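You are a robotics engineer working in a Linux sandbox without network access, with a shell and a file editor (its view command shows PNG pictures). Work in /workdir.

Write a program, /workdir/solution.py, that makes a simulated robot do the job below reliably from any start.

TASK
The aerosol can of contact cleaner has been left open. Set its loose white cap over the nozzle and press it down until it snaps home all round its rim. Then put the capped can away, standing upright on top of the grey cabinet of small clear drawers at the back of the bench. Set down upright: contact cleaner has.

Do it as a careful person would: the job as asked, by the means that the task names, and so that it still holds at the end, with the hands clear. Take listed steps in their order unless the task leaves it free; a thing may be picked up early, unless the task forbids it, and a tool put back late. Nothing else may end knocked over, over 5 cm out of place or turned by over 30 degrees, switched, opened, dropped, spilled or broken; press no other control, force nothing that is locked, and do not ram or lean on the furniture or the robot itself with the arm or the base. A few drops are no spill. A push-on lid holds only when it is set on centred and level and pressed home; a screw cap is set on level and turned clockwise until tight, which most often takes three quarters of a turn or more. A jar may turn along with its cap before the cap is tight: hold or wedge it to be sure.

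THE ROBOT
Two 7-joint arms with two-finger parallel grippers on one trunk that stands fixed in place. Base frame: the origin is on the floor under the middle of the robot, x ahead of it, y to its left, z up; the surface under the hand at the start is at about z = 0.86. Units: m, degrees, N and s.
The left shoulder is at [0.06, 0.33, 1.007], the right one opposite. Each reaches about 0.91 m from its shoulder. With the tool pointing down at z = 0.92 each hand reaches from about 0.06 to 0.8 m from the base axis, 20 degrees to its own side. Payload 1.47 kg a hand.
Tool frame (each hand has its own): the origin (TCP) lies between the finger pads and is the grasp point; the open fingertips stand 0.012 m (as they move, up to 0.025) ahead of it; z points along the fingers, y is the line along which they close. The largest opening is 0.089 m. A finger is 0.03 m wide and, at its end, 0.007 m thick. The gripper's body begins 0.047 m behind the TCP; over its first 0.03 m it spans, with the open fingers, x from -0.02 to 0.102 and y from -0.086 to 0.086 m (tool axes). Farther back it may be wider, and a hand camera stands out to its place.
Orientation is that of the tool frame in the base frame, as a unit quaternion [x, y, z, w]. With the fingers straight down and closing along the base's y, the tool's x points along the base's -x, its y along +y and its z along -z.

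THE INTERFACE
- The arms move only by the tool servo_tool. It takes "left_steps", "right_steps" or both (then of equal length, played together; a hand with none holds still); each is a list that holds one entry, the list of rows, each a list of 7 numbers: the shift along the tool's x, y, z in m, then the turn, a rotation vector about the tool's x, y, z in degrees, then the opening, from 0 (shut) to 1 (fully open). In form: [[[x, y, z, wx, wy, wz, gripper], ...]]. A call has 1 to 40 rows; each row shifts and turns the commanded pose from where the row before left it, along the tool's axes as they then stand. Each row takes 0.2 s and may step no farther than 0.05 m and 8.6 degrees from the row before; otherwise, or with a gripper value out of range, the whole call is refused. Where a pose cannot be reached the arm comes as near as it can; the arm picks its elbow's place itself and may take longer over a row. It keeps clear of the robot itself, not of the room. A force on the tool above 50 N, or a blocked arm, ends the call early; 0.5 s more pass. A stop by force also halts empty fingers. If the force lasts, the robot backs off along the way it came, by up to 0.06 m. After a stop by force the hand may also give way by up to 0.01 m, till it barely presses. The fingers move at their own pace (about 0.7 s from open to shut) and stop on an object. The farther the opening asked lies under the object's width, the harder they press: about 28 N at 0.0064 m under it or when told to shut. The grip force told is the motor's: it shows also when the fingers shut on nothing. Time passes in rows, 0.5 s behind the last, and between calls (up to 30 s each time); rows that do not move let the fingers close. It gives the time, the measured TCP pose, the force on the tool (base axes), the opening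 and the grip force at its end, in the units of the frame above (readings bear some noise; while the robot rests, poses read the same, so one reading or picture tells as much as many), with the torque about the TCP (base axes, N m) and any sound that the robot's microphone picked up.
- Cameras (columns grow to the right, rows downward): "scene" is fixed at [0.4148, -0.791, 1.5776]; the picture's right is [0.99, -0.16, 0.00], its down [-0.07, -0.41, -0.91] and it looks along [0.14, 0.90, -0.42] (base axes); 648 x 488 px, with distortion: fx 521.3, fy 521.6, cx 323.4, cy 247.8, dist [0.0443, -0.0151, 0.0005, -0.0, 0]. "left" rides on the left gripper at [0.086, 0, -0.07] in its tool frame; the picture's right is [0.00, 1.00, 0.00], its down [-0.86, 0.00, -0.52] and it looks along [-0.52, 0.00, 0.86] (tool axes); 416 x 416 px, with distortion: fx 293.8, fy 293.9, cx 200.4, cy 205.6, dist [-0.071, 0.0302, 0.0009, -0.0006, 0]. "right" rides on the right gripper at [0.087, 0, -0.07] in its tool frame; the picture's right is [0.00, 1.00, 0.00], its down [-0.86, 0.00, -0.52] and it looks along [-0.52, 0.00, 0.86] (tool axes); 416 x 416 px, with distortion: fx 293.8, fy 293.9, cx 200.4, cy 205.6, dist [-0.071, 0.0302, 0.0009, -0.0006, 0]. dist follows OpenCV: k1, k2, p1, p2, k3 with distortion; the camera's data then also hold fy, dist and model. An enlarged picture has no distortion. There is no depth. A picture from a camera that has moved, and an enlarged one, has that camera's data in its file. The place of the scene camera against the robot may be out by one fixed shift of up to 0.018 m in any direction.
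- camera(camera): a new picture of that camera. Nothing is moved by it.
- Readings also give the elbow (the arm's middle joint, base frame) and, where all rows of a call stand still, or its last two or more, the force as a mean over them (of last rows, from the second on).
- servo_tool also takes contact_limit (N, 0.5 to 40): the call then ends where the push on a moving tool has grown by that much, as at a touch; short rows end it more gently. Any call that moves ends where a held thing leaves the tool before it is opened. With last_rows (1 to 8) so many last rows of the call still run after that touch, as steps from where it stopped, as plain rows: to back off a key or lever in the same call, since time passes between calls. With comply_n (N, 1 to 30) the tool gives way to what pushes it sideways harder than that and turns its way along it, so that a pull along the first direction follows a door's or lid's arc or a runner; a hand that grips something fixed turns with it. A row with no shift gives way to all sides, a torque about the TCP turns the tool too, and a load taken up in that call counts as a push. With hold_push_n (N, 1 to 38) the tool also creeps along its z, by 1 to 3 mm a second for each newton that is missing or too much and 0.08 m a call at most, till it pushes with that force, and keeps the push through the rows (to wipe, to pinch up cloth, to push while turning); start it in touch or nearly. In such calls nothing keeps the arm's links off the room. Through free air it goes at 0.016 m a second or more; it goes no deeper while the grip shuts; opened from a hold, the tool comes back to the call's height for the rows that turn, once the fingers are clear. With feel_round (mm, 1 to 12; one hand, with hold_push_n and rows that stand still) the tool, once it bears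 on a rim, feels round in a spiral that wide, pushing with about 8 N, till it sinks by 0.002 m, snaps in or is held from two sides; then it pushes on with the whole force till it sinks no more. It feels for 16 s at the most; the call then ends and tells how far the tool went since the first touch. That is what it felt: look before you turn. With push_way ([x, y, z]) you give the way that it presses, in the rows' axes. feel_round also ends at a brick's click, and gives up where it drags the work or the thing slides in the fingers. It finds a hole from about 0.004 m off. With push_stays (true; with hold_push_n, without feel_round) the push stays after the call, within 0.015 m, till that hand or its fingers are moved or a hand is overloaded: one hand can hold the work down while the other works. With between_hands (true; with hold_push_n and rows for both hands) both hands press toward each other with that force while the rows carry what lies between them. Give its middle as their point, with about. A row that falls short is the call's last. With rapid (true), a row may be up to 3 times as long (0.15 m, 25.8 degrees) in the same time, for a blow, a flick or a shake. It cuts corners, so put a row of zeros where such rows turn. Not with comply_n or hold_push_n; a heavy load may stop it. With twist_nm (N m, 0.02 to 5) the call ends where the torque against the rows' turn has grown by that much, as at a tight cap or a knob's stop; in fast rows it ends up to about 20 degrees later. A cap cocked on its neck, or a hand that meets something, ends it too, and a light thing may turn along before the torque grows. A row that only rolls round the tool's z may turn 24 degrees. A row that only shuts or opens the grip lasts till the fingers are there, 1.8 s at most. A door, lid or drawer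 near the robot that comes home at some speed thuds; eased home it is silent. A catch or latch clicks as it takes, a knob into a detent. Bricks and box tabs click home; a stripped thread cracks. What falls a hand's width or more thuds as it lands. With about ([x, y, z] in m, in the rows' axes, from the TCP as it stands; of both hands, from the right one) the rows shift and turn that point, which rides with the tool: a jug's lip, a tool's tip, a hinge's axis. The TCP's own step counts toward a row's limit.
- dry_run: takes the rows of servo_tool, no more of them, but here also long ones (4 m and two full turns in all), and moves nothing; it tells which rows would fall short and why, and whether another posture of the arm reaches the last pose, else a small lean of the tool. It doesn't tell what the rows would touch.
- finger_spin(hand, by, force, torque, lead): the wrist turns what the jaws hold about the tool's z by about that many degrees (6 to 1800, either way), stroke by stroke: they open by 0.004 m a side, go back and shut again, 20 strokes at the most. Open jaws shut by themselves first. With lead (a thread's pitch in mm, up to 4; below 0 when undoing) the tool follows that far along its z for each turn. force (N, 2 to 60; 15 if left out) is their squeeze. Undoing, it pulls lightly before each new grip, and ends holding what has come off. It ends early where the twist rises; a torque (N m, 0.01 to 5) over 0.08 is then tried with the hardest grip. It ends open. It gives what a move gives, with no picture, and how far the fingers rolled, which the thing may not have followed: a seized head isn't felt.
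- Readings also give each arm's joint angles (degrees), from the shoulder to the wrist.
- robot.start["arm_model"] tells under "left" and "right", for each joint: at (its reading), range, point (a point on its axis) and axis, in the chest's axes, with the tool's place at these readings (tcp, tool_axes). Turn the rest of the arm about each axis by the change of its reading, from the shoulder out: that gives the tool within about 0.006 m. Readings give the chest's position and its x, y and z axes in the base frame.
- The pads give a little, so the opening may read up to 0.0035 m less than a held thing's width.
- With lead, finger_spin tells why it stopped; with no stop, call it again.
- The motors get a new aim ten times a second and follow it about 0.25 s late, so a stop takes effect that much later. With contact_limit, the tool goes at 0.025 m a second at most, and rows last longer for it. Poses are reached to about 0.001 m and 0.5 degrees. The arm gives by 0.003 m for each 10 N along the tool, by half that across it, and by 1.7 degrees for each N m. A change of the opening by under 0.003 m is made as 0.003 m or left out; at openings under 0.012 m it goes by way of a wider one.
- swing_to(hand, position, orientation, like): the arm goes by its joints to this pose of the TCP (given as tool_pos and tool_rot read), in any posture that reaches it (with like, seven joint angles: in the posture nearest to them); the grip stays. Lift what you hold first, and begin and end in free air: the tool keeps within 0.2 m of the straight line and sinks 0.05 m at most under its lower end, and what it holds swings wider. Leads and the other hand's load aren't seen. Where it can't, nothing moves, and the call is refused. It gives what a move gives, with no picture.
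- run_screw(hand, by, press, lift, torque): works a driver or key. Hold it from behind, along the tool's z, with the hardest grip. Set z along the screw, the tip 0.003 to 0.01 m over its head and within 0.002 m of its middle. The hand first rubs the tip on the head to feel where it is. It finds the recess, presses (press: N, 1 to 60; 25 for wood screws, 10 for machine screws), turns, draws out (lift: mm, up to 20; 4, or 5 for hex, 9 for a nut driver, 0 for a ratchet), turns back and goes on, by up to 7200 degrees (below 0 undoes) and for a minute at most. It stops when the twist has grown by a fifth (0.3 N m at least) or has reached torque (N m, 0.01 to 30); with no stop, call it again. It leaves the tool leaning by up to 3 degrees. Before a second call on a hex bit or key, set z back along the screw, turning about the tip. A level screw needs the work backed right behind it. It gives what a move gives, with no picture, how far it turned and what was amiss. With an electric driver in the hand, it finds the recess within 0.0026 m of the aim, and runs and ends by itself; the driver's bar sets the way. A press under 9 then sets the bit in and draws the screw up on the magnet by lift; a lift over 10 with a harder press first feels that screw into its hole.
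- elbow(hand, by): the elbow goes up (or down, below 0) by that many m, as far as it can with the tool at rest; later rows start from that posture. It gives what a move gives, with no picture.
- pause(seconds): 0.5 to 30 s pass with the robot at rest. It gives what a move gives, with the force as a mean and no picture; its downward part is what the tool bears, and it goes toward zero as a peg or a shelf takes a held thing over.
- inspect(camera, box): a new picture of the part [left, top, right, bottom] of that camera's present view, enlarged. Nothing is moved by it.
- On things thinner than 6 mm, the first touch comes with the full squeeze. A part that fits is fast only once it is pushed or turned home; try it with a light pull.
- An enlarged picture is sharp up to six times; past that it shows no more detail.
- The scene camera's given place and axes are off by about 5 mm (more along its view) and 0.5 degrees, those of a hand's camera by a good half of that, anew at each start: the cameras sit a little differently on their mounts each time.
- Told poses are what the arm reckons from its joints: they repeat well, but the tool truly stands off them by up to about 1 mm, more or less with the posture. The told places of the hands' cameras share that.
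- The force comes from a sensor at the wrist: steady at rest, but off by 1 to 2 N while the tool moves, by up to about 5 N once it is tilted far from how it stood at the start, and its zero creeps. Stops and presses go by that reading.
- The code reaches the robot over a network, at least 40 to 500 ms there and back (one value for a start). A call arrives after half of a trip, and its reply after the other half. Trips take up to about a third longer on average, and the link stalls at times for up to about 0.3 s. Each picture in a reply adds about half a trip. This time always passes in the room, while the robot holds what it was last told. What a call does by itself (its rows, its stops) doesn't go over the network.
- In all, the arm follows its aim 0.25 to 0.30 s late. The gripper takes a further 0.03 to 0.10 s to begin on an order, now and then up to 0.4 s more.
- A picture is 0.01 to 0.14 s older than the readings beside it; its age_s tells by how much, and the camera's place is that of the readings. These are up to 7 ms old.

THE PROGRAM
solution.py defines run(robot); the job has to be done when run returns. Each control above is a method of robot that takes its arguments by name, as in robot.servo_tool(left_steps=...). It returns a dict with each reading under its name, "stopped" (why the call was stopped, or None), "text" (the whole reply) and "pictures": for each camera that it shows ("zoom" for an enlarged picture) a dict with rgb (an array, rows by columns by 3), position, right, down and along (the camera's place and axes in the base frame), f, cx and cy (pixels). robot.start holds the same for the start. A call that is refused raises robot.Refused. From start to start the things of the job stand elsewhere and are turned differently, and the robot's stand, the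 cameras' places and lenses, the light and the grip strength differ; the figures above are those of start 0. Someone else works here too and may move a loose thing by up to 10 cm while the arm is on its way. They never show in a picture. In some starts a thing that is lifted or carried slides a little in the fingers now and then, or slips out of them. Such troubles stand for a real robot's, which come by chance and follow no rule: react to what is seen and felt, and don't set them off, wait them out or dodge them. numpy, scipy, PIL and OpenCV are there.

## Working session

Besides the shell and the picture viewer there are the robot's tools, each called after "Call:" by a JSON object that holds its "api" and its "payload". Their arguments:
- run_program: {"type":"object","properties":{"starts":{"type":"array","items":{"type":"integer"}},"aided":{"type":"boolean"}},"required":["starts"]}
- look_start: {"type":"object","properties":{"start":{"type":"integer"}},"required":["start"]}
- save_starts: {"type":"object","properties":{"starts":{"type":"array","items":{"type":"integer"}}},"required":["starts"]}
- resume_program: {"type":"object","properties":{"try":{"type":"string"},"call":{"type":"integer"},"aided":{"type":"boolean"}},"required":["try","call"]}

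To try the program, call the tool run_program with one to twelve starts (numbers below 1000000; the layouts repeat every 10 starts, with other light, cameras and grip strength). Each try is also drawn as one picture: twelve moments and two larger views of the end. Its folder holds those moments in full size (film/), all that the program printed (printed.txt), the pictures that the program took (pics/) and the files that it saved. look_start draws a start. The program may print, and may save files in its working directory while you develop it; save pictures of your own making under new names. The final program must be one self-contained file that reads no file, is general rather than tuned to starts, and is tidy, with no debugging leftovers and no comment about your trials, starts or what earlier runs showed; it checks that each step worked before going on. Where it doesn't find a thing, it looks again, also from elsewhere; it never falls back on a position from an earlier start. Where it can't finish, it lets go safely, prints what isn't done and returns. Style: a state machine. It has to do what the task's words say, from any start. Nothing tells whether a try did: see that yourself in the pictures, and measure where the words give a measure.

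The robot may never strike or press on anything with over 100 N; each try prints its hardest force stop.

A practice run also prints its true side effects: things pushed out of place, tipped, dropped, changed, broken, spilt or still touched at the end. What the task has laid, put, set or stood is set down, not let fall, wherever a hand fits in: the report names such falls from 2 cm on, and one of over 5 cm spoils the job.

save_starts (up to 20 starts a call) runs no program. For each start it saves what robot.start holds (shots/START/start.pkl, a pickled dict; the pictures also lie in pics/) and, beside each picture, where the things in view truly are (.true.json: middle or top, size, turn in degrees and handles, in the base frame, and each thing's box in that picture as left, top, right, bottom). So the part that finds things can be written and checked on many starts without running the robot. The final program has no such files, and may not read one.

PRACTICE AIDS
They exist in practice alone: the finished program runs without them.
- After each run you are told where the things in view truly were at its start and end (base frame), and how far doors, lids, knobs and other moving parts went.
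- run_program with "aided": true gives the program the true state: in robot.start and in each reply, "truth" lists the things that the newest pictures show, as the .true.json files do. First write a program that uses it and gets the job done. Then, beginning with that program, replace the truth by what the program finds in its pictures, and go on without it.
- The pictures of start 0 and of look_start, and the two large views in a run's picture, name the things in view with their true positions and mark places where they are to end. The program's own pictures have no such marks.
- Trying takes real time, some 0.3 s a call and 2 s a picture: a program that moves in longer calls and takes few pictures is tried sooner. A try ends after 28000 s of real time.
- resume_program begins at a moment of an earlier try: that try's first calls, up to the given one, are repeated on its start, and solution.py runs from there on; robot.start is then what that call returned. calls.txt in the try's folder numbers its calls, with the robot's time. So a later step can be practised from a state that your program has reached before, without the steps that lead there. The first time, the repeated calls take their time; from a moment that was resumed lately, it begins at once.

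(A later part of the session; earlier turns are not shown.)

```bash
cd /workdir; cat dev/job.py | head -420
```

```text
def tool_axes(pitch, yaw):
    """Fingers straight down, then pitched toward the bearing yaw; the camera is on the side away from it."""
    return Rotation.from_euler("ZY", [yaw, -pitch], degrees=True).as_matrix() @ np.diag([-1.0, 1.0, -1.0])


DOWN = tool_axes(0, 0)


def level_way(rotation):
    """The level direction in which the fingers point."""
    return unit(at_height(rotation[:, 2], 0.0))


def is_level(rotation):
    return rotation[2, 2] > -0.3


def wrapped(degrees):
    return (degrees + 180.0) % 360.0 - 180.0


def at_height(point, z):
    return np.array([point[0], point[1], z])


def apart(a, b):
    return float(np.linalg.norm((a - b)[:2]))


def from_line(points, start, end):
    """The level distance of each point from the line between start and end."""
    return np.linalg.norm(points[:, None, :2] - np.linspace(start, end, 12)[:, :2], axis=2).min(1)


class Arm:
    """One arm with its gripper and camera. It keeps track of the commanded pose, which rows start from."""

    FULL_WIDTH = 0.089

    def __init__(self, robot, hand, mounts):
        self.robot, self.hand, self.mounts = robot, hand, mounts
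        self.mirror = 1 if hand == "right" else -1
        self.shoulder = np.array([0.06, -0.33 * self.mirror, 1.007])
        self.readings = dict(robot.start)
        self.sounds = ""
        self.opening = 1.0
        self.loaded = False
        self.aim = self.pose()

    def read(self, name):
        return self.readings[f"{self.hand}_{name}"]

    def pose(self):
        return np.array(self.read("tool_pos")), Rotation.from_quat(self.read("tool_rot")).as_matrix()

    def push(self):
        """The upward force on the tool."""
        return self.read("ft_force")[2]

    def overhead(self, goal, pitch, yaw):
        """A pose with the fingers down, and a posture for it with the elbow up."""
        goal, rotation = np.array(goal, float), tool_axes(pitch, yaw)
        wrist = goal - 0.25 * rotation[:, 2] - self.shoulder
        toward, distance = self.mirror * bearing(wrist), np.linalg.norm(wrist[:2])
        lean, bend = 200 * distance + 70 * wrist[2] - 120, 280 - 200 * distance - 270 * wrist[2]
        roll = np.clip(wrapped(toward - 180 - self.mirror * yaw), -165, 165)
        return goal, rotation, [toward, lean, 0, bend, 0, 100, roll]

    def from_the_side(self, goal, slope, veer=0.0):
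        """A pose with the fingers sloping down from level and the camera on top, and a posture for it."""
        reach = at_height(goal - self.shoulder, 0.0)
        inward = np.interp(np.linalg.norm(reach), [0.3, 0.5, 0.65], [65, 50, 25]) + veer
        toward = bearing(reach) + self.mirror * inward
        posture = [self.mirror * bearing(reach - 0.33 * heading(toward)), 0, 0, 140, 80, 85, -135]
        return goal, tool_axes(slope - 90, toward + 180), posture

    def yaw_at(self, point, roll):
        """The hand's yaw over a point, with the wrist rolled this far from its stop."""
        return bearing(point - self.shoulder) - self.mirror * roll

    def within_reach(self, goal, rotation=DOWN):
        """The goal, drawn toward the shoulder as far as the arm's length requires."""
        wrist = goal - 0.27 * rotation[:, 2] - self.shoulder
        excess = np.linalg.norm(wrist[:2]) - np.sqrt(0.705 ** 2 - wrist[2] ** 2)
        return goal - max(excess, 0.0) * unit(at_height(wrist, 0.0))

    def call(self, control, **arguments):
        try:
            reply = getattr(self.robot, control)(**arguments)
        except self.robot.Refused as refusal:
            raise Setback(f"{control} was refused: {refusal}") from refusal
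        self.readings.update(reply)
        self.sounds += "".join(line for line in reply["text"].splitlines() if line.startswith("heard"))
        return reply

    def holds(self):
        least_width = max(self.opening * self.FULL_WIDTH + 0.001, 0.035)
        return self.read("grip_force") > 3.0 and self.read("width") > least_width

    def check_load(self):
        if self.loaded and not self.holds():
            self.loaded = False
            self.aim = self.pose()
            raise Setback("the held thing slipped out of the fingers")

    def check_arrival(self):
        position, rotation = self.pose()
        turned = Rotation.from_matrix(rotation.T @ self.aim[1]).magnitude()
        if np.linalg.norm(position - self.aim[0]) > 0.005 or turned > np.radians(3):
            self.aim = position, rotation
            raise Setback("the arm fell short of a pose")

    def rows(self, way, step, turn):
        """Rows that go straight through each pose of the way in turn."""
        position, rotation = self.aim
        rows = []
        for goal, goal_rotation in way:
            spin = Rotation.from_matrix(rotation.T @ goal_rotation).as_rotvec(degrees=True)
            count = int(np.ceil(max(1, np.linalg.norm(goal - position) / step, np.linalg.norm(spin) / turn)))
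            for _ in range(count):
                shift = rotation.T @ (goal - position) / count
                rows.append([*shift.tolist(), *(spin / count).tolist(), self.opening])
                rotation = rotation @ Rotation.from_rotvec(spin / count, degrees=True).as_matrix()
            position = goal
        return rows

    def reaches(self, *way):
        rows = self.rows(way, 0.1, 20.0)
        return "every row is in reach" in self.call("dry_run", **{f"{self.hand}_steps": [rows]})["text"]

    def follow(self, *way, step=0.045, touch=None, pressing=False):
        """Goes through some poses. With touch (N), it ends at a contact and tells whether there was one."""
        rows = self.rows(way, 0.005 if touch else step, 8.0)
        options = {"contact_limit": touch} if touch else {}
        for first in range(0, len(rows), 40):
            stopped = self.call("servo_tool", **{f"{self.hand}_steps": [rows[first:first + 40]]}, **options)["stopped"]
            self.check_load()
            if stopped and touch:
                self.aim = self.pose()[0], way[-1][1]
                return True
            if stopped:
                self.aim = self.pose()
                raise Setback(stopped)
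        self.aim = way[-1]
        if not pressing:
            self.check_arrival()
        return False

    def move(self, goal, rotation=None, **options):
        return self.follow((goal, self.aim[1] if rotation is None else rotation), **options)

    def shift(self, by, **options):
        return self.move(self.aim[0] + by, **options)

    def raised(self, z):
        """The present pose, at this height or above."""
        position, rotation = self.aim
        return self.within_reach(at_height(position, max(position[2], z)), rotation), rotation

    def swing(self, goal, rotation, posture):
        """Goes by the joints to a pose in free air, in the posture nearest to the given one."""
        self.call("swing_to", hand=self.hand, position=goal.tolist(), like=list(map(float, posture)),
                  orientation=Rotation.from_matrix(rotation).as_quat().tolist())
        self.aim = goal, rotation
        self.check_load()
        self.check_arrival()

    def park(self):
        """Out of the other arm's way, with the camera on the bench."""
        self.swing(*self.overhead((0.22, -0.40 * self.mirror, 1.24), 15, 68 * self.mirror))

    def grip(self, opening):
        self.opening, self.loaded = opening, False
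        self.call("servo_tool", **{f"{self.hand}_steps": [[[0, 0, 0, 0, 0, 0, opening]] * 3]})

    def take(self, opening):
        self.grip(opening)
        if not self.holds():
            raise Setback("the fingers closed on nothing")
        self.loaded = True

    def look(self, shrink=1):
        self.call("camera", camera=self.hand)
        return self.last_view(shrink)

    def last_view(self, shrink):
        view = View(self.hand, self.readings["pictures"][self.hand], self.mounts, shrink)
        cover_fingers(view, *self.pose(), self.read("width"))
        return view


# Where to search (middle, half sides) and where to look from (TCP, pitch, yaw).
BENCH_AREA = (0.42, 0.0, BENCH_Z), (0.30, 0.56)
STAND_AREA = (0.01, 0.0, STAND_Z), (0.11, 0.24)
BENCH_LOOKOUTS = [((0.29, -0.08, 1.31), -8, 10), ((0.45, -0.08, 1.22), -5, 0), ((0.26, -0.33, 1.27), -10, 0),
                  ((0.26, 0.31, 1.27), -10, 0), ((0.42, 0.22, 1.22), 0, 0)]
STAND_LOOKOUTS = [((0.13, -0.08, 1.15), -15, 10), ((0.13, 0.05, 1.12), -15, 20)]
CABINET_LOOKOUTS = [((0.45, -0.02, 1.31), 35, 0), ((0.42, -0.16, 1.32), 38, 10), ((0.38, -0.30, 1.28), 40, 10)]

# How things are handled.
TRAVEL_Z = BENCH_Z + 0.28
OVER_CAN_Z = BENCH_Z + 0.225
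CAP_GRASP, CAN_GRASP = 0.028, 0.095  # the TCP over the thing's foot
CAP_OPENING = 0.66
CAN_SLOPE = 5  # degrees under level at which the fingers hold the can
CAP_TURN = 15, 28  # the fingers' pitch before the cap's quarter turn, and their slope after it
CROOKED = 8  # degrees of lean from which a cap on the can is set on anew
PRESS_FORCE = 22
MOST_SURVEYS, MOST_LIKE_SETBACKS = 30, 5

# The least scores at which a sighting counts.
SURE = {CAP: 0.50, OPEN_CAN: 0.46, CAPPED_CAN: 0.46, CAN_BODY: 0.50, CABINET: 0.38}
SURE_CLOSE_UP = 0.38
SURE_PERCHED = 0.55
SURE_IN_HAND = 0.33
SURE_HALF_HIDDEN = 0.26
SURE_OF_MOUTH = 0.28


def surest(sightings):
    best = max(sightings, key=lambda sighting: sighting.score - SURE[sighting.shape], default=None)
    return best if best and best.score > SURE[best.shape] else None


def stands(thing):
    return abs(thing.axis[2]) > 0.5


def lean(thing):
    return float(np.degrees(np.arccos(min(thing.axis[2], 1.0))))


def reversed_ends(thing):
    return thing._replace(foot=thing.foot + thing.shape.height * thing.axis, axis=-thing.axis)


class Survey:
    """A level area, given by its middle and its half sides, as some views show it."""

    def __init__(self, views, middle, span):
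        self.views, self.middle, self.span = views, np.array(middle), span

    def standing(self, shape):
        return find_standing(self.views, shape, self.middle, self.span, 0.006, 4)

    def lying_poses(self, colour, turn):
        """Points on the axis of a thing on its side, where its top shows this colour, with every bearing."""
        spots = self.middle + lattice(*(np.arange(-s, s, 0.005) for s in self.span), [RADIUS])
        spots = spots[np.any([colour(view, spots + RADIUS * UP) for view in self.views], 0)]
        axes = heading(np.arange(0, 360, turn))
        return np.repeat(spots, len(axes), 0), np.tile(axes, (len(spots), 1))

    def can(self):
        """The can, open or capped; with a cap sitting crooked on it, its body alone."""
        body = surest(self.standing(CAN_BODY))
        cap = body and find_perched_cap(self.views, body)
        if cap and cap.score > SURE_PERCHED and lean(cap) > CROOKED:
            return body
        shapes = OPEN_CAN, CAPPED_CAN
        can = surest([self.standing(shape)[0] for shape in shapes])
        bands, axes = self.lying_poses(View.teal, 6)
        if can or not len(axes):
            return can
        feet = bands - BAND_HEIGHT * axes
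        return surest([find_lying(self.views, shape, shape.middle(feet, axes), axes)[0] for shape in shapes])

    def cap(self):
        sightings = self.standing(CAP)
        middles, axes = self.lying_poses(View.pale, 24)
        if sightings[0].score < SURE[CAP] + 0.2 and len(axes):
            sightings += find_lying(self.views, CAP, middles, axes, 6)
        return surest([seen for seen in sightings if not bench_coloured(self.views, seen)])

    def clearance(self, start, end, lifted=None):
        """How far a line on the bench is from the nearest spot that is not bare, once a thing has been lifted."""
        spots = at_height(start, BENCH_Z) + lattice(*[np.arange(-0.3, 0.3, 0.01)] * 2, [0.0])
        taken = spots[~np.any([view.orange(spots) for view in self.views], 0)]
        if lifted:
            taken = taken[from_line(taken, lifted.foot, reversed_ends(lifted).foot) > 0.065]
        return from_line(taken, start, end).min(initial=0.3)


class Job:
    """The state machine: each state does one step, checks it and returns the next state."""

    def __init__(self, robot):
        mounts = Mounts()
        self.right, self.left = Arm(robot, "right", mounts), Arm(robot, "left", mounts)
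        self.arm, self.watcher = self.left, self.right
        self.can = self.cap = self.cabinet = None
        self.bench = None
        self.rest = None
        self.blocked = 0
        self.can_moved = self.cap_home = self.put_away = False

    def run(self):
        state, surveys, setbacks = self.survey, 0, Counter()
        while state:
            if state == self.survey:
                surveys += 1
                if surveys > MOST_SURVEYS or max(setbacks.values(), default=0) >= MOST_LIKE_SETBACKS:
                    break
            try:
                state = state()
            except Setback as setback:
                report = f"{state.__name__}: {setback}"
                print(report)
                setbacks[report] += 1
                self.blocked += isinstance(setback, Blocked)
                state = self.put_back if self.arm.loaded else self.stand_back
        if not self.cap_home:
            print("Not done: the cap is not known to be home on the can.")
        if not self.put_away:
            print("Not done: the can is not seen standing on the cabinet.")

    def use(self, arm):
        """Makes this the working arm, and parks the other one."""
        if arm is not self.arm:
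            self.arm.park()
            self.arm, self.watcher = arm, self.arm
        return arm

    def use_nearer_arm(self, point):
        return self.use(self.left if point[1] > 0.08 else self.right)

    # ---- finding things

    def survey(self):
        """Finds the can and the cap on the bench, from one lookout after another, and picks the next step."""
        self.can = self.cap = None
        for lookout in BENCH_LOOKOUTS:
            arm = self.use_nearer_arm(lookout[0])
            arm.swing(*arm.overhead(*lookout))
            bench = Survey([arm.look(), self.watcher.look()], *BENCH_AREA)
            if lookout is BENCH_LOOKOUTS[0]:
                self.bench = bench
            if not self.can:
                self.can = bench.can()
                if not self.can:
                    continue
                self.cap_home &= stands(self.can) and self.can.shape is CAPPED_CAN and "pop" not in self.right.sounds
                if not stands(self.can):
                    return self.stand_can_up
                if self.can.shape is CAN_BODY:
                    return self.lift_crooked_cap
                if self.can.shape is CAPPED_CAN:
                    return self.step_for_capped_can()
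            for view in bench.views:
                view.cover(cylinder(self.can.foot, 0.155, RADIUS + 0.003))
            self.cap = bench.cap()
            if self.cap:
                return self.step_for_loose_cap()
        return self.search_stand

    def out_of_reach(self, thing):
        return apart(thing.foot, self.right.within_reach(at_height(thing.foot, TRAVEL_Z))) > 0

    def step_for_capped_can(self):
        if self.out_of_reach(self.can):
            return self.move_can
        if not self.cap_home:
            return self.press_cap
        return self.take_can if self.cabinet else self.find_cabinet

    def step_for_loose_cap(self):
        if self.out_of_reach(self.can):
            return self.move_can
        if not stands(self.cap):
            return self.stand_cap_up
        return self.move_cap if self.out_of_reach(self.cap) else self.take_cap

    @staticmethod
    def spot_nearby(view, thing):
        seen = find_standing([view], thing.shape, thing.foot, (0.12, 0.12), 0.003, 3)[0]
        return seen if seen.score > SURE[thing.shape] - 0.05 else None

    def look_over(self, thing, *yaws):
        """Measures a standing thing from above, and follows it if it has been moved.

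        The two views are turned against each other, so they also tell how the camera sits on its mount:
        a gap between them that is small, or comes out the same twice, is the camera's and not a move.
        """
        arm, former_gap = self.arm, np.zeros(3)
        for _ in range(3):
            views, places = [], []
            for yaw in yaws:
                arm.swing(*arm.overhead(arm.within_reach(at_height(thing.foot, TRAVEL_Z)), 0, yaw))
                views.append(arm.look())
                thing = self.spot_nearby(views[-1], thing)
                if not thing:
                    raise Setback("it is not where it was seen")
                places.append(thing.foot)
            gap = places[1] - places[0]
            if apart(*places) < 0.012 or apart(gap, former_gap) < 0.004:
                seen = fit(views, thing.shape, np.mean(places, 0), UP, FLAT, places, SURE[thing.shape] + 0.05)
                if seen.score > SURE[thing.shape] - 0.05:
                    return seen, views
            former_gap = gap
        raise Setback("the views of it do not agree")

    def look_closely(self, thing):
        """A last look before the fingers close in."""
        seen = find_standing([self.arm.look()], thing.shape, thing.foot, (0.012, 0.012), 0.0015, 3)[0]
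        if seen.score < SURE_CLOSE_UP or apart(seen.foot, thing.foot) > 0.008:
            raise Setback("it has been moved")
        return seen

    def measure_can(self):
        arm = self.use(self.right)
        self.can, views = self.look_over(self.can, arm.yaw_at(self.can.foot, 160), arm.yaw_at(self.can.foot, 50))
        return views

    def find_cabinet(self):
        arm, views = self.use(self.right), []
        for lookout in CABINET_LOOKOUTS:
            arm.swing(*arm.overhead(*lookout))
            views.append(arm.look())
            self.cabinet = surest([find_drawers(views[-2:])]) if len(views) > 1 else None
```

```bash
cd /workdir; sed -n 420,890p dev/job.py
```

```text
            self.cabinet = surest([find_drawers(views[-2:])]) if len(views) > 1 else None
            if self.cabinet:
                return self.survey
        raise Setback("the cabinet is nowhere to be seen")

    # ---- capping

    def room_for_hand(self, yaw, front=0.125):
        """The gap between the can and the gripper's body when that stands over the cap."""
        x, y, _ = (self.can.foot - CAP.middle(self.cap.foot, self.cap.axis)) @ tool_axes(0, yaw)
        return np.hypot(max(x - front, -0.065 - x, 0), max(abs(y) - 0.086, 0)) - RADIUS

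    def roomiest_roll(self, front=0.125):
        """The first roll of the wrist that leaves the hand room over the cap, or else the best there is."""
        return max(np.roll(range(50, 300, 30), -2 * self.blocked),
                   key=lambda roll: min(self.room_for_hand(self.arm.yaw_at(self.cap.foot, roll), front), 0.02))

    def look_over_cap(self):
        """Measures the standing cap and which way up it is; gives the hand's yaw for taking it."""
        arm = self.arm
        roll = self.roomiest_roll()
        other, yaw = (arm.yaw_at(self.cap.foot, r) for r in (roll + 110 if roll < 170 else roll - 110, roll))
        self.cap, views = self.look_over(self.cap, other, yaw)
        if np.mean([mouth_evidence(view, self.cap) for view in views]) > SURE_OF_MOUTH:
            self.cap = reversed_ends(self.cap)
        return yaw

    def grip_cap(self):
        arm = self.arm
        arm.move(self.cap.foot + 0.11 * UP)
        grasp = self.look_closely(self.cap).foot + CAP_GRASP * UP
        arm.move(at_height(grasp, arm.aim[0][2]))
        if arm.move(grasp, touch=4):
            raise Blocked("the fingers met something on the way down to the cap")
        arm.take(CAP_OPENING)
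        self.rest = arm.aim

    def take_cap(self):
        self.measure_can()
        yaw = self.look_over_cap()
        if self.cap.axis[2] < 0:
            return self.lay_cap_down
        if self.room_for_hand(yaw) < 0.008:
            return self.move_can
        self.grip_cap()
        return self.seat_cap

    def look_past_cap(self, aside):
        """Brings the held cap over the can, or this far beyond it, and looks down."""
        arm = self.arm
        rotation = tool_axes(0, bearing(-arm.aim[1][:, 0]))
        over = arm.within_reach(at_height(self.can.foot - aside * rotation[:, 0], OVER_CAN_Z))
        arm.follow(arm.raised(OVER_CAN_Z), (over, rotation))
        view = arm.look()
        view.cover(cylinder(over - (CAP_GRASP + 0.001) * UP, 0.05, RADIUS + 0.001))
        return view

    def hover_over_can(self):
        """Makes sure that the can is under the cap; if it has been moved, finds it anew."""
        seen = find_standing([self.look_past_cap(0.0)], OPEN_CAN, self.can.foot, (0.03, 0.03), 0.002)[0]
        if seen.score > SURE_HALF_HIDDEN and apart(seen.foot, self.can.foot) < 0.003:
            return
        for aside in (0.05, 0.05, 0.12, 0.05):
            expected = self.can
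            self.can = self.spot_nearby(self.look_past_cap(aside), expected) or expected
            if self.can is not expected and apart(self.can.foot, expected.foot) < 0.02:
                return
        raise Setback("the can is not where it was seen")

    def seat_cap(self):
        arm = self.arm
        self.hover_over_can()
        tcp = arm.pose()[0]
        hang = tcp[2] - find_held_cap(arm.last_view(2), tcp, -CAP_GRASP - 0.026, -CAP_GRASP + 0.004).foot[2]
        seat = self.can.foot + (CAP_SEAT + hang) * UP
        if apart(seat, arm.aim[0]) > 0.001:
            arm.move(at_height(seat, OVER_CAN_Z))
        arm.sounds = ""
        if not arm.move(seat - 0.022 * UP, touch=4) or arm.pose()[0][2] > seat[2] + 0.014:
            raise Setback("the cap did not settle on the can's rim")
        arm.grip(1.0)
        arm.follow(arm.raised(TRAVEL_Z))
        self.can = self.can._replace(shape=CAPPED_CAN)
        return self.press_cap

    def press_cap(self):
        """Presses on the middle of the cap with the shut fingers until it snaps home."""
        self.measure_can()
        arm = self.arm
        top = self.can.foot + (CAPPED_HEIGHT + 0.025) * UP
        arm.grip(0.0)
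        arm.move(top + 0.02 * UP)
        unloaded = arm.push()
        if not arm.move(top - 0.015 * UP, touch=4) or abs(arm.pose()[0][2] - top[2]) > 0.008:
            raise Setback("the cap is not at the height of the can's rim")
        for depth in (0.014, 0.004, 0.004, 0.004):
            arm.shift(-depth * UP, step=0.0015, pressing=True)
            if arm.push() - unloaded > PRESS_FORCE:
                break
        arm.move(top + 0.03 * UP, step=0.01)
        arm.grip(1.0)
        self.cap_home = "snap" in arm.sounds or self.cap_bears_can()
        arm.sounds = ""
        if not self.cap_home:
            raise Setback("the cap has not snapped home")
        arm.follow(arm.raised(TRAVEL_Z))
        return self.survey if self.cabinet else self.find_cabinet

    def cap_bears_can(self):
        """A light pull: a cap that is home brings the can's weight with it."""
        arm = self.arm
        grasp = self.can.foot + (CAP_SEAT + CAP_GRASP) * UP
        if arm.move(grasp, touch=4):
            raise Setback("the fingers met the cap")
        empty = arm.push()
        arm.take(CAP_OPENING)
        self.rest = arm.aim
        arm.shift(0.006 * UP, step=0.002)
        arm.call("pause", seconds=0.6)
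        weight = empty - arm.push()
        arm.move(grasp - 0.004 * UP, touch=3)
        arm.grip(1.0)
        return weight > 1.0

    # ---- putting the can away

    def grip_can(self):
        """Grips the standing can from the side, coming in over bare bench."""
        arm = self.arm
        grasp = self.can.foot + CAN_GRASP * UP

        def room(pose):
            back = -level_way(pose[1])
            return min(self.bench.clearance(grasp + 0.09 * back, grasp + 0.2 * back), 0.04)

        veers = np.roll([0, -12, -24, 12, -36, 24], -2 * self.blocked)
        poses = [arm.from_the_side(grasp, CAN_SLOPE, veer) for veer in veers]
        for _, rotation, posture in sorted(poses, key=room, reverse=True):
            ready = grasp - 0.12 * level_way(rotation) + 0.04 * UP
            with suppress(Setback):
                arm.swing(at_height(ready, TRAVEL_Z + 0.06), rotation, posture)
                if arm.reaches((ready, rotation), (grasp, rotation), (grasp + 0.15 * UP, rotation)):
                    break
        else:
            raise Setback("the can is out of reach")
        self.look_closely(self.can)
        arm.move(ready)
        grasp = self.look_closely(self.can).foot + CAN_GRASP * UP
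        if arm.move(grasp, touch=4):
            raise Blocked("the fingers met something on the way to the can")
        arm.take(0.0)
        self.rest = arm.aim

    def take_can(self):
        self.use(self.right)
        self.grip_can()
        return self.carry_can

    def berth(self):
        """The spot on the front right of the cabinet's top, which is open to above, and the hand's axes there."""
        back = self.cabinet.axis
        place = self.cabinet.foot + CABINET_HEIGHT * UP - 0.015 * back - 0.115 * np.cross(UP, back)
        return place, tool_axes(CAN_SLOPE - 90, bearing(self.right.shoulder - place) + 20)

    def hang_of_can(self):
        """How far the foot of the held can is below the TCP."""
        if "pop" in self.arm.sounds:
            raise Setback("the cap has popped off")
        tcp = self.arm.pose()[0]
        cap = find_held_cap(self.arm.look(3), tcp, -CAP_HEIGHT - 0.016, CAP_SEAT - CAN_GRASP + 0.008)
        if cap.score < SURE_IN_HAND:
            raise Setback("the can does not hang upright in the fingers")
        return CAP_SEAT + tcp[2] - cap.foot[2]

    def carry_can(self):
        """Brings the can before the cabinet, sees how it hangs in the fingers, and sets it down by touch."""
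        arm = self.arm
        place, rotation = self.berth()
        way_in = level_way(rotation)

        def way_to(z):
            return arm.raised(BENCH_Z + CAN_GRASP + 0.12), (at_height(place - 0.17 * way_in, z), rotation)

        heights = place[2] + CAN_GRASP + np.arange(0.10, 0.015, -0.01)
        ceiling = next((z for z in heights if arm.reaches(*way_to(z), (at_height(place, z + 0.005), rotation))), None)
        if ceiling is None:
            raise Setback("the cabinet's top is out of reach")
        arm.follow(*way_to(min(ceiling, place[2] + CAN_GRASP + 0.06)))
        hang = self.hang_of_can()
        if ceiling - hang < place[2] + 0.012:
            raise Setback("the can has slid too far in the fingers")
        height = min(ceiling, place[2] + hang + 0.06)
        arm.follow(arm.raised(height), (at_height(place, height), rotation), step=0.03)
        touched = arm.move(place + (CAN_GRASP - 0.02) * UP, touch=3)
        if not touched or abs(arm.pose()[0][2] - self.hang_of_can() - place[2]) > 0.015:
            raise Setback("the can has not come down on the cabinet's top")
        arm.grip(1.0)
        arm.shift(-0.14 * way_in, step=0.02)
        return self.check_result

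    def visit_cabinet(self):
        """A can that is not on the bench may have come to stand on the cabinet."""
        arm = self.use(self.right)
        place, rotation = self.berth()
        lookout = place - 0.32 * level_way(rotation) + 0.17 * UP
        arm.swing(lookout, rotation, arm.from_the_side(lookout, CAN_SLOPE)[2])
        return self.check_result

    def check_result(self):
        """Looks for the capped can standing on the cabinet, with the hand drawn back."""
        arm = self.arm
        place, rotation = self.berth()
        for distance, height in ((0.24, 0.17), (0.32, 0.20)):
            arm.move(place - distance * level_way(rotation) + height * UP)
            view = arm.look()
            capped, bare = (find_standing([view], shape, place, (0.06, 0.06), 0.002, 3)[0].score
                            for shape in (CAPPED_CAN, OPEN_CAN))
            if capped > max(bare, SURE_CLOSE_UP):
                self.put_away = True
                return None
        raise Setback("the can is not seen standing on the cabinet")

    # ---- recovering

    def put_back(self):
        """Sets the held thing down by touch at its resting place; a level hand is sloped if it has to go lower."""
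        arm = self.arm
        goal, rotation = self.rest
        with suppress(Setback):
            if arm.aim[0][0] > 0.74:
                arm.shift(0.02 * UP - 0.17 * level_way(arm.aim[1]), step=0.02)
            if apart(arm.aim[0], goal) > 0.01:
                height = goal[2] + 0.21
                arm.follow(arm.raised(height), (arm.within_reach(at_height(goal, height), rotation), rotation))
            if arm.aim[0][2] > goal[2] + 0.11:
                arm.move(goal + 0.105 * UP)
        with suppress(Setback):
            if arm.loaded and not arm.move(at_height(arm.aim[0], goal[2] - 0.015), touch=3) and is_level(rotation):
                arm.move(arm.aim[0], tool_axes(CAP_TURN[1] - 90, bearing(-rotation[:, 2])))
                arm.move(at_height(arm.aim[0], BENCH_Z + 0.015), touch=3)
        return self.stand_back

    def stand_back(self):
        """Opens the hand and draws it back into free air."""
        arm = self.arm
        with suppress(Setback):
            arm.grip(1.0)
            position, rotation = arm.aim
            if position[2] < BENCH_Z + 0.2 or position[0] > 0.7:
                arm.shift(-0.1 * (level_way(rotation) if is_level(rotation) else rotation[:, 2]), step=0.02)
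        with suppress(Setback):
            arm.follow(arm.raised(TRAVEL_Z))
        return self.survey

    def free_spot(self, thing, height, slope, other):
        """A side pose for standing a thing on the bench: the nearest with room for it, the hand and the other thing."""
        def merit(pose):
            spot, back = pose[0], -level_way(pose[1])
            room = self.bench.clearance(spot, spot + (0.3 if slope < 15 else 0.1) * back, thing)
            if other:
                room = min(room, from_line(other.foot[None], spot, spot + 0.36 * back)[0] - 0.11)
            return min(room, 0.08) - 0.05 * apart(spot, thing.foot)

        spots = lattice(np.arange(0.22, 0.35, 0.03), np.arange(-0.22, 0.17, 0.03), [BENCH_Z + height])
        spots = [spot for spot in spots if max(apart(spot, arm.shoulder) for arm in (self.arm, self.right)) < 0.55]
        return max((self.arm.from_the_side(spot, slope) for spot in spots), key=merit)

    def bring(self, goal, rotation, posture, other):
        """Carries the held thing to a pose over the bench, low where the way is free, and sets it down."""
        arm = self.arm
        low = max(goal[2], arm.aim[0][2]) + 0.075
        way = arm.raised(low), (at_height(goal, low), rotation)
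        passes = np.linspace(arm.aim[0], goal, 10)
        if (other is None or min(apart(point, other.foot) for point in passes) > 0.22) and arm.reaches(*way):
            arm.follow(*way)
        else:
            self.bring_high(goal, rotation, posture)
        self.rest = goal, rotation
        return self.put_back

    def bring_high(self, goal, rotation, posture):
        """The way over the top of things; a hand that points down turns about the vertical before it pitches."""
        arm = self.arm
        over = at_height(goal, TRAVEL_Z + 0.02)
        arm.follow(arm.raised(TRAVEL_Z))
        if not is_level(arm.aim[1]):
            arm.swing(*arm.overhead(over, 0, bearing(rotation[:, 1]) - 90))
            self.rest = at_height(goal, BENCH_Z + RADIUS), arm.aim[1]
        if arm.reaches((over, rotation), (goal, rotation)):
            arm.move(over, rotation)
        else:
            arm.swing(over, rotation, posture)

    def move_can(self):
        """Stands the can where it is in reach and leaves room round the cap."""
        self.use(self.left if apart(self.can.foot, self.right.shoulder) > 0.7 else self.right)
        pose = self.free_spot(self.can, CAN_GRASP, CAN_SLOPE, self.cap)
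        self.grip_can()
        self.can_moved = True
        return self.bring(*pose, None)

    def move_cap(self):
        """Stands the cap where the right hand reaches it."""
        arm = self.use_nearer_arm(self.cap.foot)
        yaw = self.look_over_cap()
        if self.cap.axis[2] < 0:
            return self.lay_cap_down
        if self.room_for_hand(yaw) < 0.008:
            return self.move_can
        spot = self.free_spot(self.cap, CAP_GRASP, CAP_TURN[1], self.can)[0]
        self.grip_cap()
        self.cap = self.cap._replace(foot=at_height(spot, BENCH_Z))
        return self.bring(*arm.overhead(spot, 0, arm.yaw_at(spot, self.roomiest_roll())), self.can)

    def search_stand(self):
        """What is not seen on the bench may have rolled onto the robot's stand; a cap may also lean on the can."""
        arm, views = self.use(self.right), []
        for lookout in STAND_LOOKOUTS:
            arm.swing(*arm.overhead(*lookout))
            views.append(arm.look())
        stand = Survey(views, *STAND_AREA)
        if not self.can:
            self.can = stand.can()
            if self.can and not stands(self.can):
                return self.fetch_can
            if self.cabinet:
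                return self.visit_cabinet
            raise Setback("the can is nowhere to be seen")
        self.cap = stand.cap()
        if self.cap:
            return self.fetch_cap
        if not self.can_moved:
            return self.move_can
        raise Setback("the cap is nowhere to be seen")

    def lift_from_stand(self, grasp, rotation):
        arm = self.arm
        ready = grasp - 0.15 * rotation[:, 2]
        arm.swing(*arm.overhead(np.array([0.13, grasp[1], TRAVEL_Z]), 0, bearing(rotation[:, 1]) - 90))
        if not arm.reaches((ready, rotation), (grasp, rotation)):
            raise Blocked("that part of the stand is out of reach")
        arm.move(ready, rotation)
        if arm.move(grasp, touch=4) and arm.pose()[0][2] > grasp[2] + 0.012:
            raise Blocked("the fingers met something on the way down to the stand")
        arm.take(0.0)
        self.rest = arm.aim
        arm.move(ready, step=0.03)

    def fetch_cap(self):
        """Brings the cap from the stand to the bench, with the hand leaning away from the bench's edge."""
        arm = self.use_nearer_arm(self.cap.foot)
        spot = self.free_spot(self.cap, RADIUS, CAP_TURN[1], self.can)[0]
        grasp = at_height(CAP.middle(self.cap.foot, self.cap.axis), STAND_Z + RADIUS)
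        pitch = np.interp(grasp[0], [0.07, 0.095], [0, 12])
        self.lift_from_stand(grasp, tool_axes(pitch, 0))
        return self.bring(*arm.overhead(spot, pitch, 0), self.can)

    def fetch_can(self):
        """Brings the can from the stand to the bench, with the hand leaning clear of the bench's edge and the mast.

        It is stood up at once; if the hand only fits in the other way round, it is laid down first.
        """
        axis = self.can.axis
        grasp = self.can.foot + CAN_GRASP * axis + 0.002 * UP
        arm = self.use(self.left if grasp[1] > 0 else self.right)
        self.cap_home = False
        pose, pitch, yaw = self.free_spot(self.can, CAN_GRASP, CAN_SLOPE, None), CAN_SLOPE, bearing(-axis)
        if self.blocked % 2:
            pitch, yaw = 0, bearing(axis)
            pose = arm.overhead(at_height(pose[0], BENCH_Z + RADIUS), pitch, yaw)
        tilt = np.interp(grasp[0], [-0.05, 0.03, 0.06, 0.095], [-20, 0, 25, 40])
        about_can = Rotation.from_rotvec(-tilt * axis[1] * axis, degrees=True).as_matrix()
        self.lift_from_stand(grasp, about_can @ tool_axes(pitch, yaw))
        return self.bring(*pose, None)

    def lift_crooked_cap(self):
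        """Takes the cap off the can along its own axis, to set it on anew."""
        self.can = self.can._replace(shape=CAN_BODY)
        self.cap = find_perched_cap(self.measure_can(), self.can)
        if self.cap.score < SURE_PERCHED:
            raise Setback("the cap is not on the can")
        arm, axis = self.arm, self.cap.axis
        grasp = self.cap.foot + CAP_GRASP * axis
        sense = 1 if heading(arm.yaw_at(grasp, 110)) @ axis < 0 else -1
        yaw = bearing(-sense * axis)
        rotation = tool_axes(sense * lean(self.cap), yaw)
        spot = self.free_spot(self.cap, CAP_GRASP, CAP_TURN[1], self.can)[0]
        arm.swing(*arm.overhead(arm.within_reach(at_height(grasp, TRAVEL_Z)), 0, yaw))
        arm.move(grasp + 0.06 * axis, rotation)
        if arm.move(grasp, touch=3):
            raise Setback("the fingers met something on the way to the cap")
        arm.take(CAP_OPENING)
        self.rest = spot, tool_axes(0, yaw)
        self.can = self.can._replace(shape=OPEN_CAN)
        arm.shift(0.045 * axis, step=0.01)
        return self.seat_cap

    @staticmethod
    def refine_lying(views, thing):
        poses = lattice(*[np.arange(-0.03, 0.031, 0.003)] * 2, [0.0], bearing(thing.axis) + np.arange(-16, 17, 4))
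        middle = thing.shape.middle(thing.foot, thing.axis)
        seen = find_lying(views, thing.shape, middle + poses[:, :3], heading(poses[:, 3]))[0]
        if seen.score < SURE_CLOSE_UP:
            raise Setback("it does not lie where it was seen")
        return seen

    def measure_lying(self, thing):
        """Measures a thing on its side from above, with the camera toward its top."""
        arm = self.arm
        over = arm.within_reach(at_height(thing.shape.middle(thing.foot, thing.axis), TRAVEL_Z))
        arm.swing(*arm.overhead(over, 0, bearing(-thing.axis)))
        views = [arm.look()]
        arm.shift(-0.04 * UP - 0.04 * unit(at_height(over - arm.shoulder, 0.0)))
        return self.refine_lying(views + [arm.look()], thing)

    def grip_from_above(self, grasp, pitch, yaw, opening):
        arm = self.arm
        rotation = tool_axes(pitch, yaw)
        if apart(arm.within_reach(grasp + 0.075 * UP, rotation), grasp) > 0.005:
            rotation = tool_axes(0, yaw)
        arm.follow((arm.within_reach(grasp + 0.2 * UP), tool_axes(0, yaw)), (grasp + 0.075 * UP, rotation))
        if arm.move(grasp, touch=4) and arm.pose()[0][2] > grasp[2] + 0.008:
            raise Blocked("the fingers met something on the way down")
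        arm.take(opening)
        self.rest = arm.aim

    def stand_can_up(self):
        self.use_nearer_arm(self.can.shape.middle(self.can.foot, self.can.axis))
        pose = self.free_spot(self.can, CAN_GRASP, CAN_SLOPE, None)
        can = self.measure_lying(self.can)
        self.grip_from_above(can.foot + CAN_GRASP * can.axis + 0.002 * UP, CAN_SLOPE, bearing(-can.axis), 0.0)
        return self.bring(*pose, None)

    def quarter_turn(self, grasp, yaw):
        """Turns the cap so that what faces the camera's side of the hand comes to face up."""
        if self.room_for_hand(yaw, 0.16) < 0.012:
            return self.move_can
        pitch, slope = CAP_TURN
        pose = self.free_spot(self.cap, CAP_GRASP + 0.006, slope, self.can)
        self.grip_from_above(grasp, pitch, yaw, CAP_OPENING)
        return self.bring(*pose, self.can)

    def lay_cap_down(self):
        """A cap that stands on its head is first laid on its side."""
        arm = self.arm
        yaw = arm.yaw_at(self.cap.foot, self.roomiest_roll(0.16))
        arm.swing(*arm.overhead(arm.within_reach(at_height(self.cap.foot, TRAVEL_Z)), 0, yaw))
        return self.quarter_turn(at_height(self.cap.foot, BENCH_Z + CAP_GRASP), yaw)

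    def stand_cap_up(self):
        """Looks into the nearer end of the lying cap to tell its mouth from its top, then stands it up."""
        arm = self.use_nearer_arm(self.cap.foot)
        cap = self.cap if self.cap.axis @ (arm.shoulder - self.cap.foot) > 0 else reversed_ends(self.cap)
        middle = CAP.middle(cap.foot, cap.axis)
        arm.swing(*arm.overhead(at_height(middle + 0.16 * cap.axis, BENCH_Z + 0.26), 15, bearing(-cap.axis)))
        view = arm.look()
        seen = self.refine_lying([view], cap)
        self.cap = self.measure_lying(reversed_ends(seen) if mouth_evidence(view, seen) > SURE_OF_MOUTH else seen)
        return self.quarter_turn(self.cap.foot + CAP_GRASP * self.cap.axis + 0.002 * UP, bearing(-self.cap.axis))


def run(robot):
    Job(robot).run()
```

Call:
{"api": "resume_program", "payload": {"try": "031_start50", "call": 159, "aided": true}}

```text
start 50: the program ran to its end; ended at 431 s after 56 calls; force stops 0; side effects: lubricant can tipped; lubricant can was dropped, not set down; contact cleaner can was let fall 39 cm into its place; picture: runs/034_start50/film.png
truly, at the start (base frame, m): contact cleaner can middle [0.374, 0.024, 0.941], turned 51.0 degrees; small parts cabinet top top [0.864, 0.055, 1.16], turned -90.0 degrees
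truly, at the end (base frame, m): contact cleaner can middle [0.716, -0.04, 0.893], turned 0.0 degrees; small parts cabinet top top [0.864, 0.055, 1.16], turned -90.0 degrees; top right small parts cabinet drawer middle [0.859, -0.09, 1.108], slid to 0.0 (shut 0.0, open 0.125); roller bracket middle [0.544, -0.028, 0.865], turned -90.0 degrees; glass fuse middle [0.59, -0.15, 0.863], turned -70.0 degrees; blackened fuse middle [0.65, -0.14, 0.863], turned -105.0 degrees; top third small parts cabinet drawer middle [0.859, 0.007, 1.108], slid to 0.0 (shut 0.0, open 0.125); glass fuse middle [0.625, -0.165, 0.863], turned -20.0 degrees; second right small parts cabinet drawer middle [0.859, -0.09, 1.035], slid to 0.0 (shut 0.0, open 0.125); joint yoke middle [0.519, 0.003, 0.867], turned to 2.2 degrees (shut -40.0, open 40.0); 3 x 6 mm countersunk screw middle [0.517, -0.014, 0.862], turned 44.0 degrees; thin panel nut middle [0.53, -0.002, 0.861], turned -58.0 degrees; 3 x 8 mm tapping screw middle [0.494, -0.03, 0.862], turned -37.0 degrees; 3 x 8 mm tapping screw middle [0.509, -0.009, 0.862], turned 165.0 degrees; joint cross middle [0.512, 0.008, 0.867], turned to -30.9 degrees (shut -40.0, open 40.0); universal joint middle [0.506, 0.009, 0.867], turned 86.0 degrees
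truly, parts that move: joint yoke turns from -40 (shut) to 40 (open) degrees: 2.2 at the start, 2.2 to 2.2 on the way, 2.2 at the end; input selector turns from -55 (shut) to 55 (open) degrees: -55 at the start, -55 to -55 on the way, -55 at the end; volume knob turns from -135 (shut) to 135 (open) degrees: -135 at the start, -135 to -135 on the way, -135 at the end; top right small parts cabinet drawer slides from 0 (shut) to 125 (open) mm: 0 at the start, 0 to 0 on the way, 0 at the end; top third small parts cabinet drawer slides from 0 (shut) to 125 (open) mm: 0 at the start, 0 to 0 on the way, 0 at the end; second right small parts cabinet drawer slides from 0 (shut) to 125 (open) mm: 0 at the start, 0 to 0 on the way, 0 at the end; second third small parts cabinet drawer slides from 0 (shut) to 125 (open) mm: 0 at the start, 0 to 0 on the way, 0 at the end; top second small parts cabinet drawer slides from 0 (shut) to 125 (open) mm: 0 at the start, 0 to 0 on the way, 0 at the end
stand_can_up stand_can_up: the arm fell short of a pose
stand_can_up stand_can_up: the arm fell short of a pose
stand_can_up stand_can_up: the arm fell short of a pose
stand_can_up stand_can_up: the arm fell short of a pose
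stand_can_up stand_can_up: the arm fell short of a pose
Not done: the cap is not known to be home on the can.
Not done: the can is not seen standing on the cabinet.
```

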